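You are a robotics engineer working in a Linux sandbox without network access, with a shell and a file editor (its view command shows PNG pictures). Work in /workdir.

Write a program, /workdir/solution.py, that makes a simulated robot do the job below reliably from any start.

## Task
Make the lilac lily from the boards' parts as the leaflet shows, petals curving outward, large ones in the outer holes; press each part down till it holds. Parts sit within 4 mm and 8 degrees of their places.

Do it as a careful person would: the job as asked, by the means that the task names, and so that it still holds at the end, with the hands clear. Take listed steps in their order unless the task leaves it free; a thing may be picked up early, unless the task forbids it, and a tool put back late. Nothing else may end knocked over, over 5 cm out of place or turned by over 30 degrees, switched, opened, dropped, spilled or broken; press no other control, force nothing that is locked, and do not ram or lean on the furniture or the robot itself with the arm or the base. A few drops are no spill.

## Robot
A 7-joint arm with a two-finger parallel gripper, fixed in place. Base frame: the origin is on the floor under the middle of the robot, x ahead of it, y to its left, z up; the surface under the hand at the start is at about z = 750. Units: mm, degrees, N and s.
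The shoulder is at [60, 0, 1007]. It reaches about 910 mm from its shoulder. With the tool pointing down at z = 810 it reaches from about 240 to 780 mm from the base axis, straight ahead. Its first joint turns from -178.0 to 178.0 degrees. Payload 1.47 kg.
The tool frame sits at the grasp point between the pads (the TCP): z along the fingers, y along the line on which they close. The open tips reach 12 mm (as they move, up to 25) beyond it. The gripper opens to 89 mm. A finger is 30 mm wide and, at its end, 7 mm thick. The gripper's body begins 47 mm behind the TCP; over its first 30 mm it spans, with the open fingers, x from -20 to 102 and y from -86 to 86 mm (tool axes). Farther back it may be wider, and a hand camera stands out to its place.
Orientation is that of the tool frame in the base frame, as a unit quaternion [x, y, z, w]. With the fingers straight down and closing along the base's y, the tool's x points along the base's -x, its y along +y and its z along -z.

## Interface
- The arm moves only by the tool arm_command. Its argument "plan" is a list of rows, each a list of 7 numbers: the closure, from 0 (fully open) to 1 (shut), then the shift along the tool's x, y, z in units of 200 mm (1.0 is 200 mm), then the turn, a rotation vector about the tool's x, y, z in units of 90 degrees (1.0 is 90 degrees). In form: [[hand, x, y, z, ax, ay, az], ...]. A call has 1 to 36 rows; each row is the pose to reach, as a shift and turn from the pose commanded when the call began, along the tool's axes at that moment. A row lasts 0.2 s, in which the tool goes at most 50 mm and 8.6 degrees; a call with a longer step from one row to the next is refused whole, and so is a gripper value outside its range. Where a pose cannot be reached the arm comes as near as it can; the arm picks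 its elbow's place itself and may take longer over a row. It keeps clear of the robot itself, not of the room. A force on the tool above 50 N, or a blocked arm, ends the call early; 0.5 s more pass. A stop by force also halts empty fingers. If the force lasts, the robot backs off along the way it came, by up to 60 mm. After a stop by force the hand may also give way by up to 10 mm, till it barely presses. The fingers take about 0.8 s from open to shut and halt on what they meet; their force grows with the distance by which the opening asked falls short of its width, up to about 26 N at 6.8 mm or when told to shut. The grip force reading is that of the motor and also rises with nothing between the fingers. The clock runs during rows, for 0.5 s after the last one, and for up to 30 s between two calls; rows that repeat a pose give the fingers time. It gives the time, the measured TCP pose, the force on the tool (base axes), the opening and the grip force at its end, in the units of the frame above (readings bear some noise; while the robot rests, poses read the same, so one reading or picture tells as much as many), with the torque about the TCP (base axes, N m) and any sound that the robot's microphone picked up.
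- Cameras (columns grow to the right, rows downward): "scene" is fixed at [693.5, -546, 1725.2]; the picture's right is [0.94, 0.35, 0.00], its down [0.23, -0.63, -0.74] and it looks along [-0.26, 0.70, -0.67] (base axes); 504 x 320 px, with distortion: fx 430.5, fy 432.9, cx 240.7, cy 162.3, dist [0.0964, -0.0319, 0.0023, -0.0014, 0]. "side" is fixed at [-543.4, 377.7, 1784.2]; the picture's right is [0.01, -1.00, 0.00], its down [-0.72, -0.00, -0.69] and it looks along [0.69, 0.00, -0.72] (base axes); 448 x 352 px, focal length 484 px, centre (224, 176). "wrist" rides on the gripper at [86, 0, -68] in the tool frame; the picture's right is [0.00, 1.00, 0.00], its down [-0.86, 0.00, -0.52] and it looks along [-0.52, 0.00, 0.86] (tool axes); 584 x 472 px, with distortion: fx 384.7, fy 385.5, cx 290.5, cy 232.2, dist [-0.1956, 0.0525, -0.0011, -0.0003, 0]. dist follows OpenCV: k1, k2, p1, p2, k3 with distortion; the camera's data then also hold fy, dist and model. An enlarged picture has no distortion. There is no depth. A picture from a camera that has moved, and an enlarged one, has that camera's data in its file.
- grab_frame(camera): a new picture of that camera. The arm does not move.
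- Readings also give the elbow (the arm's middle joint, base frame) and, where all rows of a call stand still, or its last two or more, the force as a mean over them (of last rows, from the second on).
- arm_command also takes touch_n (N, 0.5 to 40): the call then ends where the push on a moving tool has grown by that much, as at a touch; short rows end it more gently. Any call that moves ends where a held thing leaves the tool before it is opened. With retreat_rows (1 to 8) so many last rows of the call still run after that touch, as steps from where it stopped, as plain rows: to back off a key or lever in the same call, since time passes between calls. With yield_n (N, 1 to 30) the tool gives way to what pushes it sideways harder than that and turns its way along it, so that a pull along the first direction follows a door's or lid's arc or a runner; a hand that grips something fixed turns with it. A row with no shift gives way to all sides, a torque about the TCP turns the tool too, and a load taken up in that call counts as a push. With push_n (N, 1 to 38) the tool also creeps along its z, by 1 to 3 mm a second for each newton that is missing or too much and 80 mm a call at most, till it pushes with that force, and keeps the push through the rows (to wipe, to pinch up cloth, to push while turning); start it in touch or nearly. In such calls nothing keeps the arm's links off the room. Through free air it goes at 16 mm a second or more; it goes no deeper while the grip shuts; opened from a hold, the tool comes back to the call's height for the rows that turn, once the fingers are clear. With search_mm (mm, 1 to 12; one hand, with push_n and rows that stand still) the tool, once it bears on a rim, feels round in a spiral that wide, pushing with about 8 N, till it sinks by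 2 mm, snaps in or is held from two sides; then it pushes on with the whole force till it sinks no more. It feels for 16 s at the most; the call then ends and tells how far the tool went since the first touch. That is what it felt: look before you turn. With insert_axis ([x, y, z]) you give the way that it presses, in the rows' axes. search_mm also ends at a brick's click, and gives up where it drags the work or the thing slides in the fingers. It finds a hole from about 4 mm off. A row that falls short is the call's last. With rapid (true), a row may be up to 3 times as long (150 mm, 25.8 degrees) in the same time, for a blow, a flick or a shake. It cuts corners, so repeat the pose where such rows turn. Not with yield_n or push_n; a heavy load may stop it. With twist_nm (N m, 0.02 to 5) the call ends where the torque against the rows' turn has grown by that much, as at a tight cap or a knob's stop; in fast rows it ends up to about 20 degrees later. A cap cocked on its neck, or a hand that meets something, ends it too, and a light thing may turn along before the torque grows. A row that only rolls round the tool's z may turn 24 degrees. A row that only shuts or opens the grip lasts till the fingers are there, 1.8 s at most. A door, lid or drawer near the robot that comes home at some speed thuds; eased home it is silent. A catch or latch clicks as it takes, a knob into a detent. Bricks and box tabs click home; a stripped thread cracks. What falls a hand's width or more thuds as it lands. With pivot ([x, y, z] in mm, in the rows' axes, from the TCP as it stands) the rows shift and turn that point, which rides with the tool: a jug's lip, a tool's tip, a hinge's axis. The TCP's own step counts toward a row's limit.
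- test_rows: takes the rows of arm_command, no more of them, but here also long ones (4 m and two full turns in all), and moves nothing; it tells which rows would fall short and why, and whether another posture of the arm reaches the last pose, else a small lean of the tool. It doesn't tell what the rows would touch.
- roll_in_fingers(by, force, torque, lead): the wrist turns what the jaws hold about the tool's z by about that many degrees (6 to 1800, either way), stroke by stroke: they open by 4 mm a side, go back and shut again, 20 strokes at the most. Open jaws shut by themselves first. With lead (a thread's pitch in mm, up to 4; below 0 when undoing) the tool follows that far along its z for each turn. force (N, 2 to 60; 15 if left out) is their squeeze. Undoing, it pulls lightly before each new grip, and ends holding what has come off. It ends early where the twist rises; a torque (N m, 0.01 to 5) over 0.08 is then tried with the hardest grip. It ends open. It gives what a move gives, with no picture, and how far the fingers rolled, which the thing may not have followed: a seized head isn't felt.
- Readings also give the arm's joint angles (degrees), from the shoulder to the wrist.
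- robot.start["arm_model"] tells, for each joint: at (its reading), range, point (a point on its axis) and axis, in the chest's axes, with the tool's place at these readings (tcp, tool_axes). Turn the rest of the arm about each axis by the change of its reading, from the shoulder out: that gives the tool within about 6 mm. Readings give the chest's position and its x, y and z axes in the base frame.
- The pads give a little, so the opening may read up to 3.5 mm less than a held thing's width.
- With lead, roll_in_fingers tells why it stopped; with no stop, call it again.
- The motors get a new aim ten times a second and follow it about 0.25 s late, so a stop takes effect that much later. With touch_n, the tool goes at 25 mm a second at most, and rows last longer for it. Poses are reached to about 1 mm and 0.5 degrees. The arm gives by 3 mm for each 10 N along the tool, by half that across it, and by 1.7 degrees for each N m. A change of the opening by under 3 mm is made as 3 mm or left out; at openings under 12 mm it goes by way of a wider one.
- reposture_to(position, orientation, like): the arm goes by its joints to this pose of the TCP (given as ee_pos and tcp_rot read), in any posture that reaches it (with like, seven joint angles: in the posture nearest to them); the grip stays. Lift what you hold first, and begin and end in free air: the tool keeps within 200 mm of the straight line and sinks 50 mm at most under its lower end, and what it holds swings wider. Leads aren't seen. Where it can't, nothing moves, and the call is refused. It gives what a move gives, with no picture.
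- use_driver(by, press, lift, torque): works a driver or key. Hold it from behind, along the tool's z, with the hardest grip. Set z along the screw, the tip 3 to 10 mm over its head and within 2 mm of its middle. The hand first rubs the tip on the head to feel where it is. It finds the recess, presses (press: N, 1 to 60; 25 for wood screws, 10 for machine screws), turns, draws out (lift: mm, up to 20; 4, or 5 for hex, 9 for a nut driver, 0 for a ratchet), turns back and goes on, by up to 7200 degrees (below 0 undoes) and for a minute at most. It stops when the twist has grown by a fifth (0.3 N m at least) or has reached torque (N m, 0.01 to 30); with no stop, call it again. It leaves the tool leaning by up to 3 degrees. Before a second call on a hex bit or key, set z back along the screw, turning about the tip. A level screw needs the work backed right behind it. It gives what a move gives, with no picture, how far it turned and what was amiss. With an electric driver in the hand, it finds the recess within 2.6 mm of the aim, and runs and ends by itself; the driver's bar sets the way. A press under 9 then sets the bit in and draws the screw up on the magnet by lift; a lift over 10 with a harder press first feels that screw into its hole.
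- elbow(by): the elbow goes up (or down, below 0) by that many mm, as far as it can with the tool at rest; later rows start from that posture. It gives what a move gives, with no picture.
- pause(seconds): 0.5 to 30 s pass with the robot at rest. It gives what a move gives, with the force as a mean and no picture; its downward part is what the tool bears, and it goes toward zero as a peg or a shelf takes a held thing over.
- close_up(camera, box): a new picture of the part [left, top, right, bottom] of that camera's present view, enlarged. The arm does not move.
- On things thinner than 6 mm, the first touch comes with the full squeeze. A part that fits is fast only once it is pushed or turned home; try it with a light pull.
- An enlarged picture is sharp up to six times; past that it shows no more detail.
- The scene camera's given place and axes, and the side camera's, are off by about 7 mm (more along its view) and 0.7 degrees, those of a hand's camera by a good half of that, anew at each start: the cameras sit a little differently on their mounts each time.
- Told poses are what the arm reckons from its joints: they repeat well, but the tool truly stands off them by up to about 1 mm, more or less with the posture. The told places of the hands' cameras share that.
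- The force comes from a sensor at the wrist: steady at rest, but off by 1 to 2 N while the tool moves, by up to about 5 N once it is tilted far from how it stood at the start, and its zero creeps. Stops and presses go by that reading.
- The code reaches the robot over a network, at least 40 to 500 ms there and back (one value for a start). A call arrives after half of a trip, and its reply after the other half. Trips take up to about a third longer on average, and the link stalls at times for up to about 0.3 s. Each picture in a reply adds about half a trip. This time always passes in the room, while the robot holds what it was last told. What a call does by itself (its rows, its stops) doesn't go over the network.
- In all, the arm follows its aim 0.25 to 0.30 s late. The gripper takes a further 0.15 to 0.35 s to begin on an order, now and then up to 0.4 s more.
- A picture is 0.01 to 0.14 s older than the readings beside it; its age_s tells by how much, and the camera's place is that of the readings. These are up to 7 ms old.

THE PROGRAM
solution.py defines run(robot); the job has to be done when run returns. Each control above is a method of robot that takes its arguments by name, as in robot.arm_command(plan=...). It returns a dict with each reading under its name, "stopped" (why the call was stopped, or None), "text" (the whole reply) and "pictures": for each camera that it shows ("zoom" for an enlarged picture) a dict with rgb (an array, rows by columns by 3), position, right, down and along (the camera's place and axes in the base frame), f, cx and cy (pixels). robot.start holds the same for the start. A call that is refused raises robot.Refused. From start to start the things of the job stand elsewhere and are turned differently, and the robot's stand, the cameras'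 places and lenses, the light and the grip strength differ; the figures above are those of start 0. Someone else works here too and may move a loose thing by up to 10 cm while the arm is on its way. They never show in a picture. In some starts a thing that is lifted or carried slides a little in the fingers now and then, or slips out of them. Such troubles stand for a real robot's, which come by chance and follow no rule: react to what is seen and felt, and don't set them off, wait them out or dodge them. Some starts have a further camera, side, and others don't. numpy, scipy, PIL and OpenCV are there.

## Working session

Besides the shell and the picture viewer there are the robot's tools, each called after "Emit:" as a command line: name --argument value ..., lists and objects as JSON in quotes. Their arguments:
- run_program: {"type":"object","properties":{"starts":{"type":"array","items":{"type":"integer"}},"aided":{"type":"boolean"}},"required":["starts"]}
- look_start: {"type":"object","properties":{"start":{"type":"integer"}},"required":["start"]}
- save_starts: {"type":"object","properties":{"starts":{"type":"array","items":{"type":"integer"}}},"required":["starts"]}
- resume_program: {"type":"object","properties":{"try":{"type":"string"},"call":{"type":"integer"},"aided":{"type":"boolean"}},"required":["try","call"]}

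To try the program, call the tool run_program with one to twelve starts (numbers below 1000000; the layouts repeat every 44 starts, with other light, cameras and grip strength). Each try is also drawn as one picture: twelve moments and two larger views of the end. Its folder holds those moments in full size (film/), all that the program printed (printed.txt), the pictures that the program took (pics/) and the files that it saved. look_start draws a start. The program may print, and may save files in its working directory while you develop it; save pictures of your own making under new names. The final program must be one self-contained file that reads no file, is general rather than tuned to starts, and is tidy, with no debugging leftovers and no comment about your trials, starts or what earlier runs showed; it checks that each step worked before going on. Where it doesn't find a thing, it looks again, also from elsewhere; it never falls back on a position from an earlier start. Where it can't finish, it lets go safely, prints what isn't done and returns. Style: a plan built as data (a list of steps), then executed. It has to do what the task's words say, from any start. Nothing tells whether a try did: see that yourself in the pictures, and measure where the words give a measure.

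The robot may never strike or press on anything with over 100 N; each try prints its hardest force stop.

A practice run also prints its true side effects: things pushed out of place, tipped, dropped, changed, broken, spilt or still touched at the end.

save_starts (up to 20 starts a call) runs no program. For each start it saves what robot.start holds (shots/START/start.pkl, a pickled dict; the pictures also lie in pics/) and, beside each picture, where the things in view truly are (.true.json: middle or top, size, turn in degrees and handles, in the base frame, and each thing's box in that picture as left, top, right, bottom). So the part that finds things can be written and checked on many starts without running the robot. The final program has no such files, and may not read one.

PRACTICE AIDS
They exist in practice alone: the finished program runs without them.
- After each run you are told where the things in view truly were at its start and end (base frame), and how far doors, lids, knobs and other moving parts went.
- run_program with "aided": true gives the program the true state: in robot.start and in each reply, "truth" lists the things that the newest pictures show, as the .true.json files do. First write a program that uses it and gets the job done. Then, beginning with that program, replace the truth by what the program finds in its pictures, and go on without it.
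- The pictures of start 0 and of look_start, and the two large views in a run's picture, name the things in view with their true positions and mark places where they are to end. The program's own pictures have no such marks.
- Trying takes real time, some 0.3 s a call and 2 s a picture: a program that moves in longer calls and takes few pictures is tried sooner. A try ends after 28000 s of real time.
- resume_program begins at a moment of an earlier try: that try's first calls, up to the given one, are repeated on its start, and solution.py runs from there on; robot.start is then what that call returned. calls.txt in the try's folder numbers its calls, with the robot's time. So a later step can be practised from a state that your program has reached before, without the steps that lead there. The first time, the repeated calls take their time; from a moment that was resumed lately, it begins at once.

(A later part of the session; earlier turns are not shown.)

```bash
cd /workdir && cat src/0* src/1* src/2* src/3*
```

```text
"""Builds the chenille lily: stem, leaf pair, calyx, large petals, small petals, stamens.

Every thing is found by fitting its shape to the pictures of all the cameras. A part that cannot go
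home in the grip that it can be picked up with is first stood up elsewhere and gripped anew.
Poses are 4 x 4 matrices in the base frame; units are mm, degrees and N.
"""
from collections import namedtuple
from contextlib import suppress
from functools import cached_property, lru_cache
from heapq import heappop, heappush
from itertools import product, zip_longest

import cv2
import numpy as np
from scipy.spatial import cKDTree
from scipy.spatial.transform import Rotation

# ---------------------------------------------------------------- geometry

TABLE = 750.0
X, Y, Z = np.eye(3)


def length(v):
    return np.linalg.norm(v, axis=-1)


def unit(v):
    return np.asarray(v, float) / (length(v)[..., None] + 1e-12)


def spin(axis, degrees):
    """The turn about axis 0, 1 or 2; an array of angles gives an array of poses."""
    a = np.radians(np.asarray(degrees, float))
    i, j = (axis + 1) % 3, (axis + 2) % 3
    pose = np.zeros(a.shape + (4, 4))
    pose[..., axis, axis] = pose[..., 3, 3] = 1
    pose[..., i, i] = pose[..., j, j] = np.cos(a)
    pose[..., j, i] = np.sin(a)
    pose[..., i, j] = -pose[..., j, i]
    return pose


def shift(offset):
    return frame(np.eye(3), offset)


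def frame(axes, origin=(0, 0, 0)):
    pose = np.eye(4)
    pose[:3, :3], pose[:3, 3] = axes, origin
    return pose


def twist(motion):
    """The pose for a shift (first three numbers) and a rotation vector (last three)."""
    return frame(Rotation.from_rotvec(motion[3:6], degrees=True).as_matrix(), motion[:3])


def untwist(pose):
    return np.r_[pose[:3, 3], Rotation.from_matrix(pose[:3, :3]).as_rotvec(degrees=True)]


def about(point, motion):
    return shift(point) @ motion @ shift(-np.asarray(point))


def aligning(a, b):
    """The least turn that takes direction a to direction b."""
    axis = np.cross(a, b) + 1e-9 * X
    return twist(np.r_[0, 0, 0, unit(axis) * between(a, b)])


def between(a, b):
    return np.degrees(np.arccos(np.clip((unit(a) * unit(b)).sum(-1), -1, 1)))


def turn_between(a, b):
    trace = (a[..., :3, :3] * b[..., :3, :3]).sum((-1, -2))
    return np.degrees(np.arccos(np.clip((trace - 1) / 2, -1, 1)))


def heading(v):
    return np.degrees(np.arctan2(v[..., 1], v[..., 0]))


def wrap(degrees, period=360):
    return (degrees + period / 2) % period - period / 2


def apply(pose, points):
    return np.asarray(points) @ pose[:3, :3].T + pose[:3, 3]


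inverse = np.linalg.inv

# ---------------------------------------------------------------- the robot's shape

SHOULDER = np.array([60.0, 0, 1007])
UPPER_ARM = np.array([52.5, 0, 293])
FOREARM = np.array([-77.5, 0, 342.5])
HAND = np.array([-76, 0, 246.8])
JOINT_LOW = np.array([-130, -55, -100, 32, -172, -78, -172])
JOINT_HIGH = np.array([160, 105, 100, 162, 172, 145, 172])
OPEN = 88.8
CAMERA = shift([86.5, 0, -68]) @ spin(1, -31.1) @ spin(2, 90)


def forward(q):
    """The tool's pose, the elbow and the wrist for joint angles q, or for an array of them."""
    q = np.moveaxis(np.asarray(q, float), -1, 0)
    elbow = shift(SHOULDER) @ spin(2, q[0]) @ spin(1, q[1]) @ spin(2, q[2]) @ shift(UPPER_ARM)
    wrist = elbow @ spin(1, q[3]) @ shift(FOREARM)
    tool = wrist @ spin(2, q[4]) @ spin(1, q[5]) @ shift(HAND) @ spin(2, q[6] + 180)
    return tool, elbow[..., :3, 3], wrist[..., :3, 3]


def postures(tool):
    """Joint angles that reach a pose, sampled over the last joint."""
    q7 = np.arange(-164.0, 165, 2)
    hand = tool @ spin(2, -180 - q7)
    reach = tool[:3, 3] - hand[:, :3, :3] @ HAND - SHOULDER
    bend = (length(reach) ** 2 - UPPER_ARM @ UPPER_ARM - FOREARM @ FOREARM) / (
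        2 * length(UPPER_ARM) * length(FOREARM))
    q7, hand, reach, bend = (a[abs(bend) < 1] for a in (q7, hand, reach, bend))
    if not len(q7):
        return np.zeros((0, 7))
    q4 = np.degrees(np.arccos(bend)) + between(UPPER_ARM, FOREARM)
    in_forearm = spin(1, -q4)[:, :3, :3] @ UPPER_ARM + FOREARM
    in_hand = np.einsum("nji,nj->ni", hand[:, :3, :3], reach)
    cosine = in_forearm[:, 2] / np.hypot(in_hand[:, 0], in_hand[:, 2])
    found = []
    for wrist_side in (1, -1):
        q6 = wrap(np.degrees(wrist_side * np.arccos(cosine.clip(-1, 1))
                             - np.arctan2(in_hand[:, 0], in_hand[:, 2])))
        q5 = wrap(heading(in_forearm)
                  - heading(np.einsum("nij,nj->ni", spin(1, q6)[:, :3, :3], in_hand)))
        upper = hand @ spin(1, -q6) @ spin(2, -q5) @ spin(1, -q4)
        for side in (1, -1):
            q1, q2 = heading(side * upper[:, :3, 2]), side * between(upper[:, :3, 2], Z)
            q3 = heading(side * upper[:, 2, :2] * [-1, 1])
            found.append(np.c_[q1, q2, q3, q4, q5, q6, q7][abs(cosine) < 1])
    q = np.vstack(found)
    return q[((q > JOINT_LOW) & (q < JOINT_HIGH)).all(1) & (q[:, 5] > 8)]


def awkwardness(q):
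    """A cost that is low with the elbow up, the wrist bent down and the joints well inside their ranges."""
    room = np.minimum(q - JOINT_LOW, JOINT_HIGH - q)
    return (0.5 * abs(q[..., 2]) + 0.1 * abs(q[..., 4]) + 2 * (22 - q[..., 5]).clip(0, 30)
            + (18 - room).clip(0).sum(-1))


def track(q, goal):
    """The joint angles that a straight move from q to the goal ends in, or None."""
    for _ in range(25):
        poses = forward(q + 0.01 * np.eye(8, 7, -1))[0]
        error = untwist(inverse(poses[0]) @ goal) / [17, 17, 17, 1, 1, 1]
        if length(error) < 0.03:
            return q if ((q > JOINT_LOW) & (q < JOINT_HIGH)).all() else None
        change = inverse(poses[0]) @ poses[1:] * 100
        slope = np.c_[change[:, :3, 3] / 17, np.degrees(change[:, [2, 0, 1], [1, 2, 0]])]
        step = slope @ np.linalg.solve(slope.T @ slope + 1e-4 * np.eye(6), error)
        q = q + step * min(1, 8 / abs(step).max())
    return None


def tip_depth(opening):
    return np.sqrt(55 ** 2 - (min(opening, OPEN) / 2 - 8.2) ** 2) - 30.2


def hand_boxes(opening):
    """The +y half of the hand as boxes in the tool frame, each with the room that it is given."""
    y, z = opening / 2, tip_depth(opening)
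    boxes = np.array([
        [-15, y, z - 38, 15, y + 6.5, z, 0],                  # pad
        [-8, y + 6, z - 42, 8, y + 13.5, z - 7, 0],           # finger
        [-14, y + 2, z - 75, 14, y + 20, z - 40, 1],          # knuckles
        [-12, y + 2, z - 75, 12, y + 28, z - 51, 1],
        [-7, 20, z - 98, 7, 0.8 * y + 55, z - 60, 2],         # outer link
        [-26, -50, -80, 26, 50, -47, 3],                      # body
        [-37, -52, -160, 37, 52, -80, 6],
        [-57, -17, -125, 0, 17, -80, 6],                      # plug
        [72, -17, -85, 101, 17, -57, 4],                      # camera
        [0, -17, -125, 114, 17, -76, 4]])
    return boxes[:, :3], boxes[:, 3:6], boxes[:, 6]


def hand_corners(opening):
    """The corners of the hand's boxes, by side and box; the last four of each are toward +x."""
    low, high, _ = hand_boxes(opening)
    half = np.array([list(product(*zip(a - [2, 0.5, 2], b + 2))) for a, b in zip(low, high)])
    return np.array([half, half * [1, -1, 1]])


def arm_balls(q):
    """Balls (x, y, z, radius) that cover the arm."""
    tool, elbow, wrist = forward(q)
    chain = np.c_[[apply(tool, -170 * Z), apply(tool, -245 * Z), wrist, elbow, SHOULDER, SHOULDER / 2],
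                  [58, 62, 75, 105, 105, 130]]
    return np.linspace(chain[:-1], chain[1:], 10).reshape(-1, 4)

# ---------------------------------------------------------------- shapes

class Shape:
    """A body made of convex pieces, with points all over its skin and holes in its top."""

    def __init__(self):
        self.corners = np.zeros((0, 3))
        self.pieces = []
        self.skin = np.zeros((0, 3))
        self.holes = np.zeros((0, 3))

    def add(self, grid, skin):
        index = len(self.corners) + np.arange(grid.size // 3).reshape(grid.shape[:-1])
        self.corners = np.vstack([self.corners, grid.reshape(-1, 3)])
        skin = np.vstack([self.skin, skin.reshape(-1, 3)])
        self.skin = skin[np.unique(np.round(skin / 2.5), axis=0, return_index=True)[1]]
        self.middle = self.skin.mean(0)
        return index

    def box(self, low, high, spacing=4):
        ticks = [np.linspace(a, b, int((b - a) / spacing) + 2) for a, b in zip(low, high)]
        grid = np.stack(np.meshgrid(*ticks), -1).reshape(-1, 3)
        outside = (grid == high).any(1) | (grid == low)[:, :2].any(1)
        corners = np.array(list(product(*map(np.linspace, low, high, (5, 5, 2)))))
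        self.pieces.append(self.add(corners, grid[outside]))
        return self

    def turned(self, profile, sides=16):
        """A body of revolution about z from (radius, height) pairs."""
        def rings(radius, height, count):
            a = np.arange(count) * 2 * np.pi / count
            return np.stack([np.outer(radius, np.cos(a)), np.outer(radius, np.sin(a)),
                             np.outer(height, np.ones(count))], -1)

        radius, height = np.array(profile, float).T
        capped = np.c_[np.r_[0, radius, 0], np.r_[height[0], height, height[-1]]]
        fine = np.vstack([np.linspace(a, b, int(length(b - a) / 4) + 2)
                          for a, b in zip(capped, capped[1:])])
        index = self.add(rings(radius * 2 / (1 + np.cos(np.pi / sides)), height, sides),
                         rings(*fine.T, sides))
        self.pieces += [index[k:k + 2].ravel() for k in range(len(radius) - 1)]
        return self

    def blade(self, blade, yaw=0):
        """A curved, cupped blade with round edges that grows upward and toward +y."""
        spine, normal = blade_spine(blade)
        width, across = np.array(blade.widths), np.linspace(-1, 1, 5)
        cup = blade.cup[0] * width + blade.cup[1] * width ** 2 / 10
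        sheet = (spine[:, None] + np.outer(width, across)[..., None] * X
                 + np.outer(cup, across ** 2)[..., None] * normal[:, None])
        a = np.arange(8)[:, None] * np.pi / 4
        pile = 1.04 * blade.pile * (np.cos(a) * X + np.sin(a) * normal[:, None, None])
        grid = apply(spin(2, yaw), sheet[:, :, None] + pile)
        index = self.add(grid, np.vstack([grid, (grid[1:] + grid[:-1]) / 2])[:, :, ::2])
        self.pieces += [index[k:k + 2, j:j + 2].ravel()
                        for k in range(len(width) - 1) for j in range(4)]
        return self

    def drilled(self, holes):
        self.holes = np.array(holes, float)
        return self

    def sample(self, count):
        """So many points, spread evenly over the skin."""
        chosen, distance = [], length(self.skin - self.middle)
        for _ in range(count):
            chosen.append(self.skin[distance.argmax()])
            reach = length(self.skin - chosen[-1])
            distance = np.minimum(distance, reach) if len(chosen) > 1 else reach
        return np.array(chosen)


Blade = namedtuple("Blade", "root length bend pile cup widths")


def blade_spine(blade):
    """Points along a blade's middle line, and the normals of its inner face there."""
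    t = np.linspace(0, 1, 2 * len(blade.widths) - 1)
    lean = np.radians(np.polyval(blade.bend, t))
    steps = np.c_[0 * t, np.sin(lean), np.cos(lean)][1::2] * blade.length / (len(blade.widths) - 1)
    spine = np.cumsum(np.vstack([np.r_[0, blade.root], steps]), 0)
    return spine, np.c_[0 * t, -np.cos(lean), np.sin(lean)][::2]


LARGE_BLADE = Blade((-0.57, 22.23), 89.97, (66.87, 20.77, 23.71), 2.36, (0.31, 0.03),
                    (1.7, 5.7, 9.1, 11.9, 14.3, 15.5, 15.9, 16.2, 16.1, 14.8, 12.3, 8.0, 1.3))
SMALL_BLADE = Blade((-0.1, 23.6), 76.23, (83.29, -13.64, 9.53), 2.45, (0.36, -0.04),
                    (1.7, 4.2, 6.4, 8.1, 9.8, 10.7, 10.9, 11.0, 11.0, 10.0, 8.4, 5.3, 0.8))
LEAF_BLADE = Blade((7.49, 4.0), 63.16, (44.64, 7.47, 59.24), 2.5, (0, 0.29),
                   (0, 2.9, 4.7, 6.4, 7.9, 8.6, 8.9, 9.0, 8.9, 8.0, 6.6, 4.3, 0.6))
PEG = [(1.9, 0), (2.7, 1), (2.7, 9), (2.7, 18.6), (3.9, 19.2), (3.9, 21.2), (2.7, 22)]


# ---------------------------------------------------------------- the things of the job

def lilac(view):
    r, g, b = view.channels
    return (r + b > 2.22 * g + 4) & (b > 0.93 * r)


def green(view):
    r, g, b = view.channels
    return (r + b < 1.58 * g - 2) & (r < 0.87 * g)


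def wood(view):
    r, g, b = view.channels
    return (r - b > 0.34 * g + 3) & (r > 1.06 * g) & (r < 1.8 * g)


def greyness(view):
    """The brightness of pixels that have no colour, else 0."""
    r, g, b = view.channels
    return g * ((abs(r - b) < 0.29 * g) & (abs(r + b - 2 * g) < 0.2 * g))


def pale(view):
    return greyness(view) > np.clip(1.8 * np.percentile(view.channels[1], 15), 65, 110)


def white(view):
    """Slender things that are grey or white and brighter than the table around them, or lilac."""
    grey, size = greyness(view), min(250, int(50 * view.scale))
    ground = cv2.medianBlur(grey.astype(np.uint8), size | 1)
    found = ((grey > 1.3 * ground + 5) & (grey > 45) | lilac(view)).astype(np.uint8)
    brush = cv2.getStructuringElement(cv2.MORPH_ELLIPSE, (size // 17 | 3,) * 2)
    return cv2.morphologyEx(cv2.medianBlur(found, 3), cv2.MORPH_CLOSE, brush)


def ring(radius, first, height):
    return [apply(spin(2, first + yaw), [radius, 0, height]) for yaw in (0, 120, 240)]


def board():
    return Shape().box((-120, -75, 0), (120, 75, 8), 5)


# How far a thing may be from where it is thought to be: shifts, turns, squash.
LOOSE = (15, 15, 15, 20, 20, 20, 0)
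FLAT = (15, 15, 0.1, 0.05, 0.05, 10, 0)
SETTLED = (0.3, 0.3, 0.2, 0.02, 0.02, 0.5, 0)
NUDGED = (1, 1, 1, 3, 3, 3, 0)
GRIPPED = (1, 0.7, 2, 3, 3, 3, 0.03)
CARRIED = (1, 0.3, 2, 0.1, 3, 0.1, 0.03)

# likely: the share of its outline that has to match for a thing to count as seen.
Kind = namedtuple("Kind", "name colour shape freedom likely", defaults=[0.45])
HOLDER = Kind("holder", pale, Shape().turned([(55, 10), (55, 15), (54, 16), (13, 16), (13, 50)], 64)
              .drilled([(0, 0, 47.5)]), FLAT)
PETAL_BOARD = Kind("petal board", wood, board().box((-87, 3, 8), (87, 27, 26))
                   .box((-87, -57, 8), (87, -33, 26))
                   .drilled(list(product((-75, 0, 75), (15, -45), [24.5]))), FLAT)
STEM_BOARD = Kind("stem board", wood, board().box((-97, 23, 8), (-73, 47, 36))
                  .box((58, -52, 8), (82, -28, 26)).box((32, 35, 8), (38, 41, 24))
                  .box((-13, -38, 8), (-7, -32, 24))
                  .drilled([(-85, 35, 34.5), (70, -40, 24.5)]), FLAT)
STEM = Kind("stem", green, Shape().turned([(3, 0), (3, 25), (3, 53), (6, 59), (6, 75), (3, 75.1),
                                           (3, 95), (3, 115), (3, 139), (2.2, 140)]), LOOSE)
LEAVES = Kind("leaf pair", green, Shape().turned([(7, 0), (7, 10), (7, 20)], 24)
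              .blade(LEAF_BLADE, 90).blade(LEAF_BLADE, -90).drilled([(0, 0, 18.5)]), LOOSE)
< truncated lines 362-498 >
...elf.silhouette(thing), cv2.RETR_LIST, cv2.CHAIN_APPROX_NONE)[0]:
            if len(line) > 20:
                index = np.arange(0, len(line), int(np.clip(2 * scale, 2, 12)))
                near = line[(index + np.arange(-3, 4)[:, None]) % len(line), 0]
                points.append(near[2:5].mean(0))
                normals.append(unit((near[-1] - near[0])[:, ::-1] * [-1, 1]))
        points, normals = np.vstack(points), np.vstack(normals)
        shown = self.shows(points, blind)
        points, normals = points[shown], normals[shown]
        if not len(points):
            return np.zeros((0, 6))
        span = int(min(reach * scale, 80)) + 6
        steps = np.arange(-span, span + 1)
        grid = (points[:, None] + normals[:, None] * steps[:, None]).astype(np.float32)
        inside = self.read(self.mask(thing.kind.colour), grid) > 0
        leaves = inside[:, 3:-5] & ~inside[:, 4:-4]
        nearest = np.where(leaves, abs(steps[4:-4] - 0.5), np.inf).argmin(1)[:, None]
        window = nearest + np.arange(1, 6)
        contrast = length(np.diff(cv2.remap(self.rgb, grid, None, cv2.INTER_LINEAR), axis=1))
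        weight = np.take_along_axis(contrast, window, 1) ** 4 + 1e-9
        offsets = (weight * (steps[window] + 0.5)).sum(1) / weight.sum(1)
        return np.c_[points, depths[cKDTree(pixels).query(points)[1]], normals,
                     np.where(leaves.any(1), offsets, np.nan)]

    def hole_offsets(self, thing, blind):
        """The same for the dark middles of a thing's holes, along columns and along rows."""
        holes = thing.kind.shape.holes
        pixels, depths = self.project(apply(thing.placing, holes))
        patches = self.project(apply(thing.placing, holes[:, None] + HOLE_PATCH))[0]
        shown = self.shows(patches, blind).all(1)
        if not shown.any() or between(thing.pose[:3, 2], self.pose[:3, 3] - thing.middle) > 62:
            return np.zeros((0, 6))
        light = cv2.remap(self.rgb, patches.astype(np.float32), None, cv2.INTER_LINEAR).sum(2) + 1
        dark = np.maximum(0, 0.65 - light / np.percentile(light, 85, axis=1)[:, None]) + 1e-9
        offsets = (dark[..., None] * patches).sum(1) / dark.sum(1)[:, None] - pixels
        offsets[dark.mean(1) < 0.03] = np.nan
        return np.vstack([np.c_[pixels, depths, 0 * pixels + way, offsets @ way][shown]
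                          for way in np.eye(2)])

    def evidence(self, thing, blind, reach):
        """Points of a thing, which are on its outline, and which way, how far and how surely they are off."""
        edges, holes = self.edge_offsets(thing, blind, reach), self.hole_offsets(thing, blind)
        rows = np.vstack([edges, np.repeat(holes, 12 if thing.kind.freedom is FLAT else 2, 0)])
        rays, depths, normals = (rows[:, :2] - self.centre) / self.focus, rows[:, 2], rows[:, 3:5]
        points = apply(self.pose, np.c_[rays, np.ones(len(rays))] * depths[:, None])
        ways = np.c_[normals, -(normals * rays).sum(1)] @ self.pose[:3, :3].T
        pixel = depths / self.focus
        return points, np.arange(len(rows)) < len(edges), ways, rows[:, 5] * pixel, 0.5 + 0.7 * pixel


def camera_pose(picture):
    axes = Rotation.from_matrix(np.c_[picture["right"], picture["down"], picture["along"]])
    return frame(axes.as_matrix(), picture["position"])


def leverage(pose, points, ways):
    """How far points go along their ways for each shift and turn in the frame of a pose."""
    return np.c_[ways @ pose[:3, :3], np.radians(np.cross(points - pose[:3, 3], ways)) @ pose[:3, :3]]


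class Fit:
    """Moves things, as one body, until their outlines and holes match the views.

    For a held thing, `pads` is the frame in which it can shift and turn.
    """

    def __init__(self, things, views, others=(), freedom=None, pads=None):
        self.things, self.pads = things, pads
        self.sights = [(thing, view, view.blind_to(thing, others, held=pads is not None))
                       for thing in things for view in views]
        self.stiffness = 1 / (np.r_[freedom or things[0].kind.freedom, 0.08] + 1e-5) ** 2
        self.motion = np.zeros(8)
        self.match = self.matched = 0

    @property
    def pivot(self):
        return shift(self.things[0].middle) if self.pads is None else self.pads

    def equations(self, reach, mounts=()):
        """Normal equations in the body's shift, turn, squash and swell, and the mounts' shifts and turns."""
        matrix = np.diag(np.r_[self.stiffness, np.zeros(6 * len(mounts))])
        vector = np.r_[-self.stiffness * self.motion, np.zeros(6 * len(mounts))]
        matched, total, pivot = 0, 10, self.pivot
        for thing, view, blind in self.sights:
            points, on_outline, ways, offsets, noise = view.evidence(thing, blind, reach)
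            offsets = np.nan_to_num(offsets, nan=1e6) - on_outline * self.motion[7]
            _, across, _, middle = thing.tool[:3].T
            slopes = np.column_stack([
                leverage(pivot, apply(inverse(thing.squash), points), ways @ thing.squash[:3, :3]),
                (ways @ across) * ((points - middle) @ across), on_outline,
                *(-leverage(view.pose, points, ways) * (mount is view.mount) for mount in mounts)])
            weights = 1 / (noise * (1 + (offsets / (0.4 * noise + 0.4 * reach)) ** 2)) ** 2
            matrix += slopes.T * weights @ slopes
            vector += slopes.T * weights @ offsets
            matched, total = matched + (abs(offsets) < noise).sum(), total + len(offsets)
        self.match, self.matched = matched / total, matched
        return matrix, vector

    def step(self, motion):
        self.motion += motion
        change = self.pivot @ twist(motion) @ inverse(self.pivot)
        for thing in self.things:
            thing.pose = change @ thing.pose
            thing.scale = min(1, thing.scale * np.exp(motion[6]))

    def solve(self, reach=6):
        """Returns the share of the visible outline that matches."""
        for span in [*np.geomspace(reach, 1, int(4 + reach / 2)), 1]:
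            matrix, vector = self.equations(span)
            self.step(np.linalg.solve(matrix[:8, :8], vector[:8]))
        return self.match


def best_fit(thing, poses, views, others, reach=6, **how):
    """Fits a thing from one pose after another till it matches well; keeps the best, returns its match."""
    best, others = (-1, thing), [other for other in others if other is not thing]
    for pose in poses:
        trial = Thing(thing.kind, pose, thing.tool, thing.scale)
        match = Fit([trial], views, others, **how).solve(reach)
        if match > best[0] + 0.03:
            best = (match, trial)
        if match > thing.kind.likely + 0.25:
            break
    thing.pose, thing.scale = best[1].pose, best[1].scale
    return best[0]


def calibrate(cameras, things, views, reach):
    """Fits the cameras' mounts together with all the things, and corrects them in place."""
    fits, mounts = [Fit([thing], views, things) for thing in things], [c.mount for c in cameras]
    stiffness = 1 / np.concatenate([camera.doubt for camera in cameras]) ** 2
    for span in np.geomspace(reach, 1, 8):
        total, pull = np.diag(stiffness), -stiffness * np.concatenate([*map(untwist, mounts)])
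        parts = []
        for fit in fits:
            matrix, vector = fit.equations(span, mounts)
            parts.append(np.linalg.solve(matrix[:8, :8], np.c_[matrix[:8, 8:], vector[:8]]))
            total += matrix[8:, 8:] - matrix[8:, :8] @ parts[-1][:, :-1]
            pull += vector[8:] - matrix[8:, :8] @ parts[-1][:, -1]
        motions = np.linalg.solve(total, pull)
        for mount, motion in zip(mounts, motions.reshape(-1, 6)):
            mount[:] = mount @ twist(motion)
        for fit, part in zip(fits, parts):
            fit.step(part[:, -1] - part[:, :-1] @ motions)


def aim_roughly(mount, boards, views):
    """Turns a mount until the boards, and not their surroundings, cover the wood in its views."""
    views = [view for view in views if view.mount is mount]
    grid = np.array(list(product(range(-136, 137, 8), range(-92, 93, 8), [8])))
    points = np.array([apply(board.pose, grid) for board in boards])

    def cover(turn):
        mount[:] = turn
        return (coloured_share(views, wood, points)[0] @ board_pattern(*grid.T[:2])).sum()

    mount[:] = max((spin(0, a) @ spin(1, b) for a, b in product(np.arange(-2.6, 2.7, 0.2), repeat=2)),
                   key=cover)


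def coloured_share(views, colour, points):
    """For each point, the share of the views showing it that see the colour there, and their number."""
    hits = count = 0
    for view in views:
        pixels = view.project(points)[0]
        shown = view.shows(pixels)
        hits, count = hits + shown * view.read(view.mask(colour), pixels), count + shown
    return hits / np.maximum(count, 1), count


def find_patch(views, colour, height, pattern, yaws, allowed):
    """The pose on the table at which a pattern (above 0: the colour, below 0: not it) fits best."""
    grid = np.stack(np.meshgrid(np.arange(-100.0, 1100, 4), np.arange(-900.0, 900, 4),
                                [TABLE + height], indexing="ij"), -1)[:, :, 0]
    share, count = coloured_share(views, colour, grid)
    permitted = allowed(grid)
    local = grid[:101, :101] - grid[50, 50]
    best = (0, None)
    for yaw in yaws:
        weights = pattern(*np.moveaxis(apply(spin(2, -yaw), local)[..., :2], -1, 0))
        score = permitted
        for image, zone in ((share, weights > 0), ((count > 0) - share, weights < 0)):
            score = score * cv2.filter2D(image, -1, zone / zone.sum(), borderType=cv2.BORDER_CONSTANT)
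        if score.max() > best[0]:
            spot = grid[np.unravel_index(score.argmax(), score.shape)] - height * Z
            best = (score.max(), shift(spot) @ spin(2, yaw))
    return best


def guesses(kind, views, turns, spots, keep):
    """Draws many poses into the kind's colour at once; returns the best distinct ones as things."""
    points = kind.shape.sample(36) - kind.shape.middle
    for softness in np.geomspace(12, 1.5, 20):
        arms = points @ turns.transpose(0, 2, 1)
        matrix, vector, cost = 0.5 * np.eye(6), 0, 0
        for view in views:
            pixels, depths = view.project(arms + spots[:, None])
            field, shown = view.read(view.field(kind.colour), pixels), view.shows(pixels)
            misses = np.maximum(field[..., 0] * depths / view.focus, 0) * shown
            inward = -(field[..., 1:] * (pixels - view.centre)).sum(-1) / view.focus
            ways = np.dstack([field[..., 1:], inward]) @ view.pose[:3, :3].T
            slopes = np.dstack([ways, np.cross(arms, ways) / 30])
            weighted = slopes.transpose(0, 2, 1) * ((misses > 0) / (1 + (misses / softness) ** 2))[:, None]
            matrix, vector = matrix + weighted @ slopes, vector - weighted @ misses[..., None]
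            cost = cost + (np.minimum(misses, 4) + 0.7 * ~shown).mean(1)
        motion = 1.3 * np.linalg.solve(matrix, vector)[..., 0]
        order = cost.argsort()[:max(60, int(0.92 * len(cost)))]
        spots = (spots + motion[:, :3])[order]
        turns = (Rotation.from_rotvec(motion[:, 3:] / 30).as_matrix() @ turns)[order]
    found = []
    for turn, spot in zip(turns, spots):
        thing = Thing(kind, frame(turn, spot) @ shift(-kind.shape.middle))
        if len(found) < keep and not any(alike(thing, other) for other in found):
            found.append(thing)
    return found


def alike(a, b):
    same_axis = between(a.pose[:3, 2], b.pose[:3, 2]) < 30
    return same_axis and cKDTree(a.skin).query(b.skin[::9])[0].max() < 10


def recognise(kinds, views, spot, others):
    """The thing of one of these kinds that best explains what is at a spot, and its match."""
    best = (0, None)
    turns = Rotation.random(260, random_state=1).as_matrix()
    for kind in kinds:
        anchors = np.resize(kind.shape.sample(13) - kind.shape.middle, (260, 3, 1))
        for thing in guesses(kind, views, turns, spot - 0.5 * (turns @ anchors)[..., 0], 5):
            match = Fit([thing], views, others).solve()
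            if kind is CALYX:
                match, thing = best_yaw(thing, views, others)
            if match > best[0] and supported(thing, others):
                best = (match, thing)
    return best


def supported(thing, others):
    height = thing.skin[:, 2].min() - TABLE
    gap = cKDTree(np.vstack([other.skin for other in others])).query(thing.skin)[0].min()
    return height > -6 and min(height, gap) < 6


def best_yaw(calyx, views, others):
    turned = [Thing(CALYX, calyx.pose @ spin(2, yaw)) for yaw in range(0, 120, 20)]
    return max(((Fit([thing], views, others).solve(2), thing) for thing in turned),
               key=lambda option: option[0])


def discover(wanted, views, centre, radius, known):
    """Finds things of the wanted kinds, all of one colour, near a spot and apart from known ones."""
    wanted, found, colour, likely = list(wanted), [], wanted[0].colour, wanted[0].likely
    across = np.arange(-radius, radius, 4.0)
    cells = np.stack(np.meshgrid(centre[0] + across, centre[1] + across,
                                 np.arange(TABLE + 3, centre[2] + 110, 4)), -1).reshape(-1, 3)
    cells = cells[length((cells - centre)[:, :2]) < np.where(cells[:, 2] < TABLE + 130, radius, 90)]
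    share, count = coloured_share(views, colour, cells)
    cells = cells[(share > 0.74) & (count >= max(2, 0.6 * len(views)))]

    def apart(points, thing, distance):
        return cKDTree(thing.skin).query(points, distance_upper_bound=distance + 1)[0] > distance

    for thing in known:
        if thing.kind.colour is colour:
            cells = cells[apart(cells, thing, 10)]
    untried, options = cells, []
    for _ in range(8 + 5 * len(wanted)):
        options.sort(key=lambda option: option[0])
        if options and options[-1][0] > likely + (0.27 if len(untried) > 6 else 0.05):
            thing = options.pop()[1]
            found.append(thing)
            wanted.remove(thing.kind)
            untried = untried[apart(untried, thing, 10)]
            options = [(Fit([other], views, known + found).solve(3), other) for _, other in options
                       if other.kind in wanted and apart(other.skin, thing, 4).mean() > 0.7]
        elif wanted and len(untried) > 6:
            seeds = untried[::len(untried) // 500 + 1]
            seed = seeds[cKDTree(untried).query_ball_point(seeds, 22, return_length=True).argmax()]
            match, thing = recognise(dict.fromkeys(wanted), views, seed, known + found)
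            untried = untried[length(untried - seed) > 22]
            if match > likely - 0.05 and all(apart(thing.skin, other, 3).mean() > 0.7
                                             for other in known + found if other.kind.colour is colour):
                options.append((match, thing))
                untried = untried[apart(untried, thing, 5)]
    return found

cat: 'src/0*': No such file or directory
```

```bash
cd /workdir && sed -n 66,107p src/25_kinds.py; sed -n 1,135p src/30_vision.py
```

```text
LEAVES = Kind("leaf pair", green, Shape().turned([(7, 0), (7, 10), (7, 20)], 24)
              .blade(LEAF_BLADE, 90).blade(LEAF_BLADE, -90).drilled([(0, 0, 18.5)]), LOOSE)
CALYX = Kind("calyx", green, Shape().turned([(7.5, 0), (7.5, 10), (23, 18), (23, 38)], 40)
             .drilled(ring(16.5, 90, 36.5) + ring(10.5, 30, 36.5) + [(0, 0, 36.5)]), LOOSE)
LARGE = Kind("large petal", lilac, Shape().turned(PEG).blade(LARGE_BLADE), LOOSE)
SMALL = Kind("small petal", lilac, Shape().turned(PEG).blade(SMALL_BLADE), LOOSE)
STAMENS = Kind("stamen bunch", white,
               Shape().turned(PEG + [(3, 40), (3, 56), (9.5, 92), (10, 100), (8, 104)]), LOOSE, 0.3)


class Thing:
    """One thing of a kind. Between the fingers of `tool` it is squashed to `scale`."""

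    def __init__(self, kind, pose, tool=np.eye(4), scale=1.0):
        self.kind, self.pose, self.tool, self.scale = kind, pose, tool, scale

    def follow(self, tool):
        self.pose, self.tool = tool @ inverse(self.tool) @ self.pose, tool

    @property
    def squash(self):
        return self.tool @ np.diag([1, self.scale, 1, 1]) @ inverse(self.tool)

    @property
    def placing(self):
        return self.squash @ self.pose

    @property
    def foot(self):
        """The pose of its lower end, which a squash may shift and lean."""
        placing = self.placing
        return frame((aligning(self.pose[:3, 2], placing[:3, 2]) @ self.pose)[:3, :3], placing[:3, 3])

    @property
    def middle(self):
        return apply(self.pose, self.kind.shape.middle)

    @property
    def skin(self):
        return apply(self.placing, self.kind.shape.skin)


# ---------------------------------------------------------------- vision

HOLE_PATCH = np.array([(x, y, 0) for x, y in product(np.linspace(-5.5, 5.5, 15), repeat=2)
                       if np.hypot(x, y) < 5.7])


class View:
    """An undistorted picture of a spot. `mount` is the correction of its camera's `told` pose."""

    def __init__(self, picture, told, mount, spot):
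        self.rgb = cv2.GaussianBlur(picture["rgb"].astype(np.float32), (0, 0), 0.7)
        self.channels = cv2.split(self.rgb)
        self.size = np.array(self.rgb.shape[1::-1])
        self.focus, self.centre = picture["f"], np.array([picture["cx"], picture["cy"]]) - 0.5
        self.told, self.mount = told, mount
        self.distance = length(spot - self.pose[:3, 3])
        self.scale = self.focus / self.distance
        self.masks, self.fields = {}, {}
        self.hidden, self.hides_held = np.zeros((2, *self.rgb.shape[:2]), np.uint8)

    def mark_hand(self, tool, corners):
        """Notes what the hand hides. Of a finger beyond a held part, only one face can hide that."""
        eye = apply(inverse(tool), self.pose[:3, 3])
        for box in corners.reshape(-1, 8, 3):
            beyond = (box[:, 1] > max(0, eye[1] - 5)).all() or (box[:, 1] < min(0, eye[1] + 5)).all()
            face = slice(4, 8) if eye[0] > 0 else slice(4)
            self.hidden |= self.paint(apply(tool, box), [slice(8)])
            self.hides_held |= self.paint(apply(tool, box), [face if beyond else slice(8)])

    def mark_balls(self, balls):
        """Notes what is hidden by those balls that are in front of the spot."""
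        for pixel, depth, ball in zip(*self.project(balls[:, :3]), balls):
            if ball[3] < depth and length(ball[:3] - self.pose[:3, 3]) < self.distance:
                for image in (self.hidden, self.hides_held):
                    cv2.circle(image, pixel.astype(int).tolist(), int(ball[3] * self.focus / depth), 1, -1)

    @property
    def pose(self):
        return self.told @ self.mount

    def project(self, points):
        """Pixels and depths of points of the base frame."""
        pose = self.pose
        seen = (points - pose[:3, 3]) @ pose[:3, :3]
        depth = np.maximum(seen[..., 2], 10)
        return seen[..., :2] / depth[..., None] * self.focus + self.centre, depth

    def read(self, image, pixels):
        column, row = np.moveaxis(np.round(pixels).astype(int).clip(0, self.size - 1), -1, 0)
        return image[row, column]

    def shows(self, pixels, blind=None):
        inside = ((pixels > 5) & (pixels < self.size - 6)).all(-1)
        return inside & (self.read(self.hidden if blind is None else blind, pixels) == 0)

    def paint(self, corners, pieces):
        image = np.zeros(self.rgb.shape[:2], np.uint8)
        pixels = np.round(self.project(corners)[0] * 16).astype(np.int32)
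        for piece in pieces:
            cv2.fillConvexPoly(image, cv2.convexHull(pixels[piece]), 1, 8, 4)
        return image

    def silhouette(self, thing):
        return self.paint(apply(thing.placing, thing.kind.shape.corners), thing.kind.shape.pieces)

    def mask(self, colour):
        if colour not in self.masks:
            self.masks[colour] = cv2.medianBlur(colour(self).astype(np.uint8), 3)
        return self.masks[colour]

    def field(self, colour):
        """The distance from each pixel to the colour, and its slopes."""
        if colour not in self.fields:
            mask = self.mask(colour)
            outside, inside = (cv2.distanceTransform(m, cv2.DIST_L2, 5).clip(0, 999)
                               for m in (1 - mask, mask))
            distance = cv2.GaussianBlur(outside - inside, (0, 0), 1)
            self.fields[colour] = np.dstack([distance, *np.gradient(distance)[::-1]])
        return self.fields[colour]

    def blind_to(self, thing, others, held):
        """Where the outline of a thing cannot be told from the fingers or from other things."""
        blind = np.zeros_like(self.hidden)
        depth = self.project(thing.middle)[1]
        for other in others:
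            hides = other.kind.freedom is LOOSE and self.project(other.middle)[1] < depth
            if other is not thing and (hides or other.kind.colour in (thing.kind.colour, lilac)):
                blind |= self.silhouette(other)
        blind = cv2.dilate(blind, None, iterations=int(1.5 * self.focus / depth) + 1)
        return blind | (self.hides_held if held else self.hidden)

    def edge_offsets(self, thing, blind, reach):
        """Outline pixels with their depths and normals, and how far outside them the edge is."""
        pixels, depths = self.project(apply(thing.placing, thing.kind.shape.corners))
        scale = self.focus / depths.mean()
        points, normals = [np.zeros((0, 2))], [np.zeros((0, 2))]
        for line in cv2.findContours(self.silhouette(thing), cv2.RETR_LIST, cv2.CHAIN_APPROX_NONE)[0]:
            if len(line) > 20:
                index = np.arange(0, len(line), int(np.clip(2 * scale, 2, 12)))
                near = line[(index + np.arange(-3, 4)[:, None]) % len(line), 0]
                points.append(near[2:5].mean(0))
                normals.append(unit((near[-1] - near[0])[:, ::-1] * [-1, 1]))
        points, normals = np.vstack(points), np.vstack(normals)
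        shown = self.shows(points, blind)
        points, normals = points[shown], normals[shown]
        if not len(points):
            return np.zeros((0, 6))
        span = int(min(reach * scale, 80)) + 6
        steps = np.arange(-span, span + 1)
        grid = (points[:, None] + normals[:, None] * steps[:, None]).astype(np.float32)
        inside = self.read(self.mask(thing.kind.colour), grid) > 0
        leaves = inside[:, 3:-5] & ~inside[:, 4:-4]
        nearest = np.where(leaves, abs(steps[4:-4] - 0.5), np.inf).argmin(1)[:, None]
        window = nearest + np.arange(1, 6)
        contrast = length(np.diff(cv2.remap(self.rgb, grid, None, cv2.INTER_LINEAR), axis=1))
        weight = np.take_along_axis(contrast, window, 1) ** 4 + 1e-9
        offsets = (weight * (steps[window] + 0.5)).sum(1) / weight.sum(1)
        return np.c_[points, depths[cKDTree(pixels).query(points)[1]], normals,
                     np.where(leaves.any(1), offsets, np.nan)]

    def hole_offsets(self, thing, blind):
        """The same for the dark middles of a thing's holes, along columns and along rows."""
        holes = thing.kind.shape.holes
        pixels, depths = self.project(apply(thing.placing, holes))
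        patches = self.project(apply(thing.placing, holes[:, None] + HOLE_PATCH))[0]
        shown = self.shows(patches, blind).all(1)
        if not shown.any() or between(thing.pose[:3, 2], self.pose[:3, 3] - thing.middle) > 62:
            return np.zeros((0, 6))
        light = cv2.remap(self.rgb, patches.astype(np.float32), None, cv2.INTER_LINEAR).sum(2) + 1
        dark = np.maximum(0, 0.65 - light / np.percentile(light, 85, axis=1)[:, None]) + 1e-9
        offsets = (dark[..., None] * patches).sum(1) / dark.sum(1)[:, None] - pixels
        offsets[dark.mean(1) < 0.03] = np.nan
        return np.vstack([np.c_[pixels, depths, 0 * pixels + way, offsets @ way][shown]
                          for way in np.eye(2)])
```

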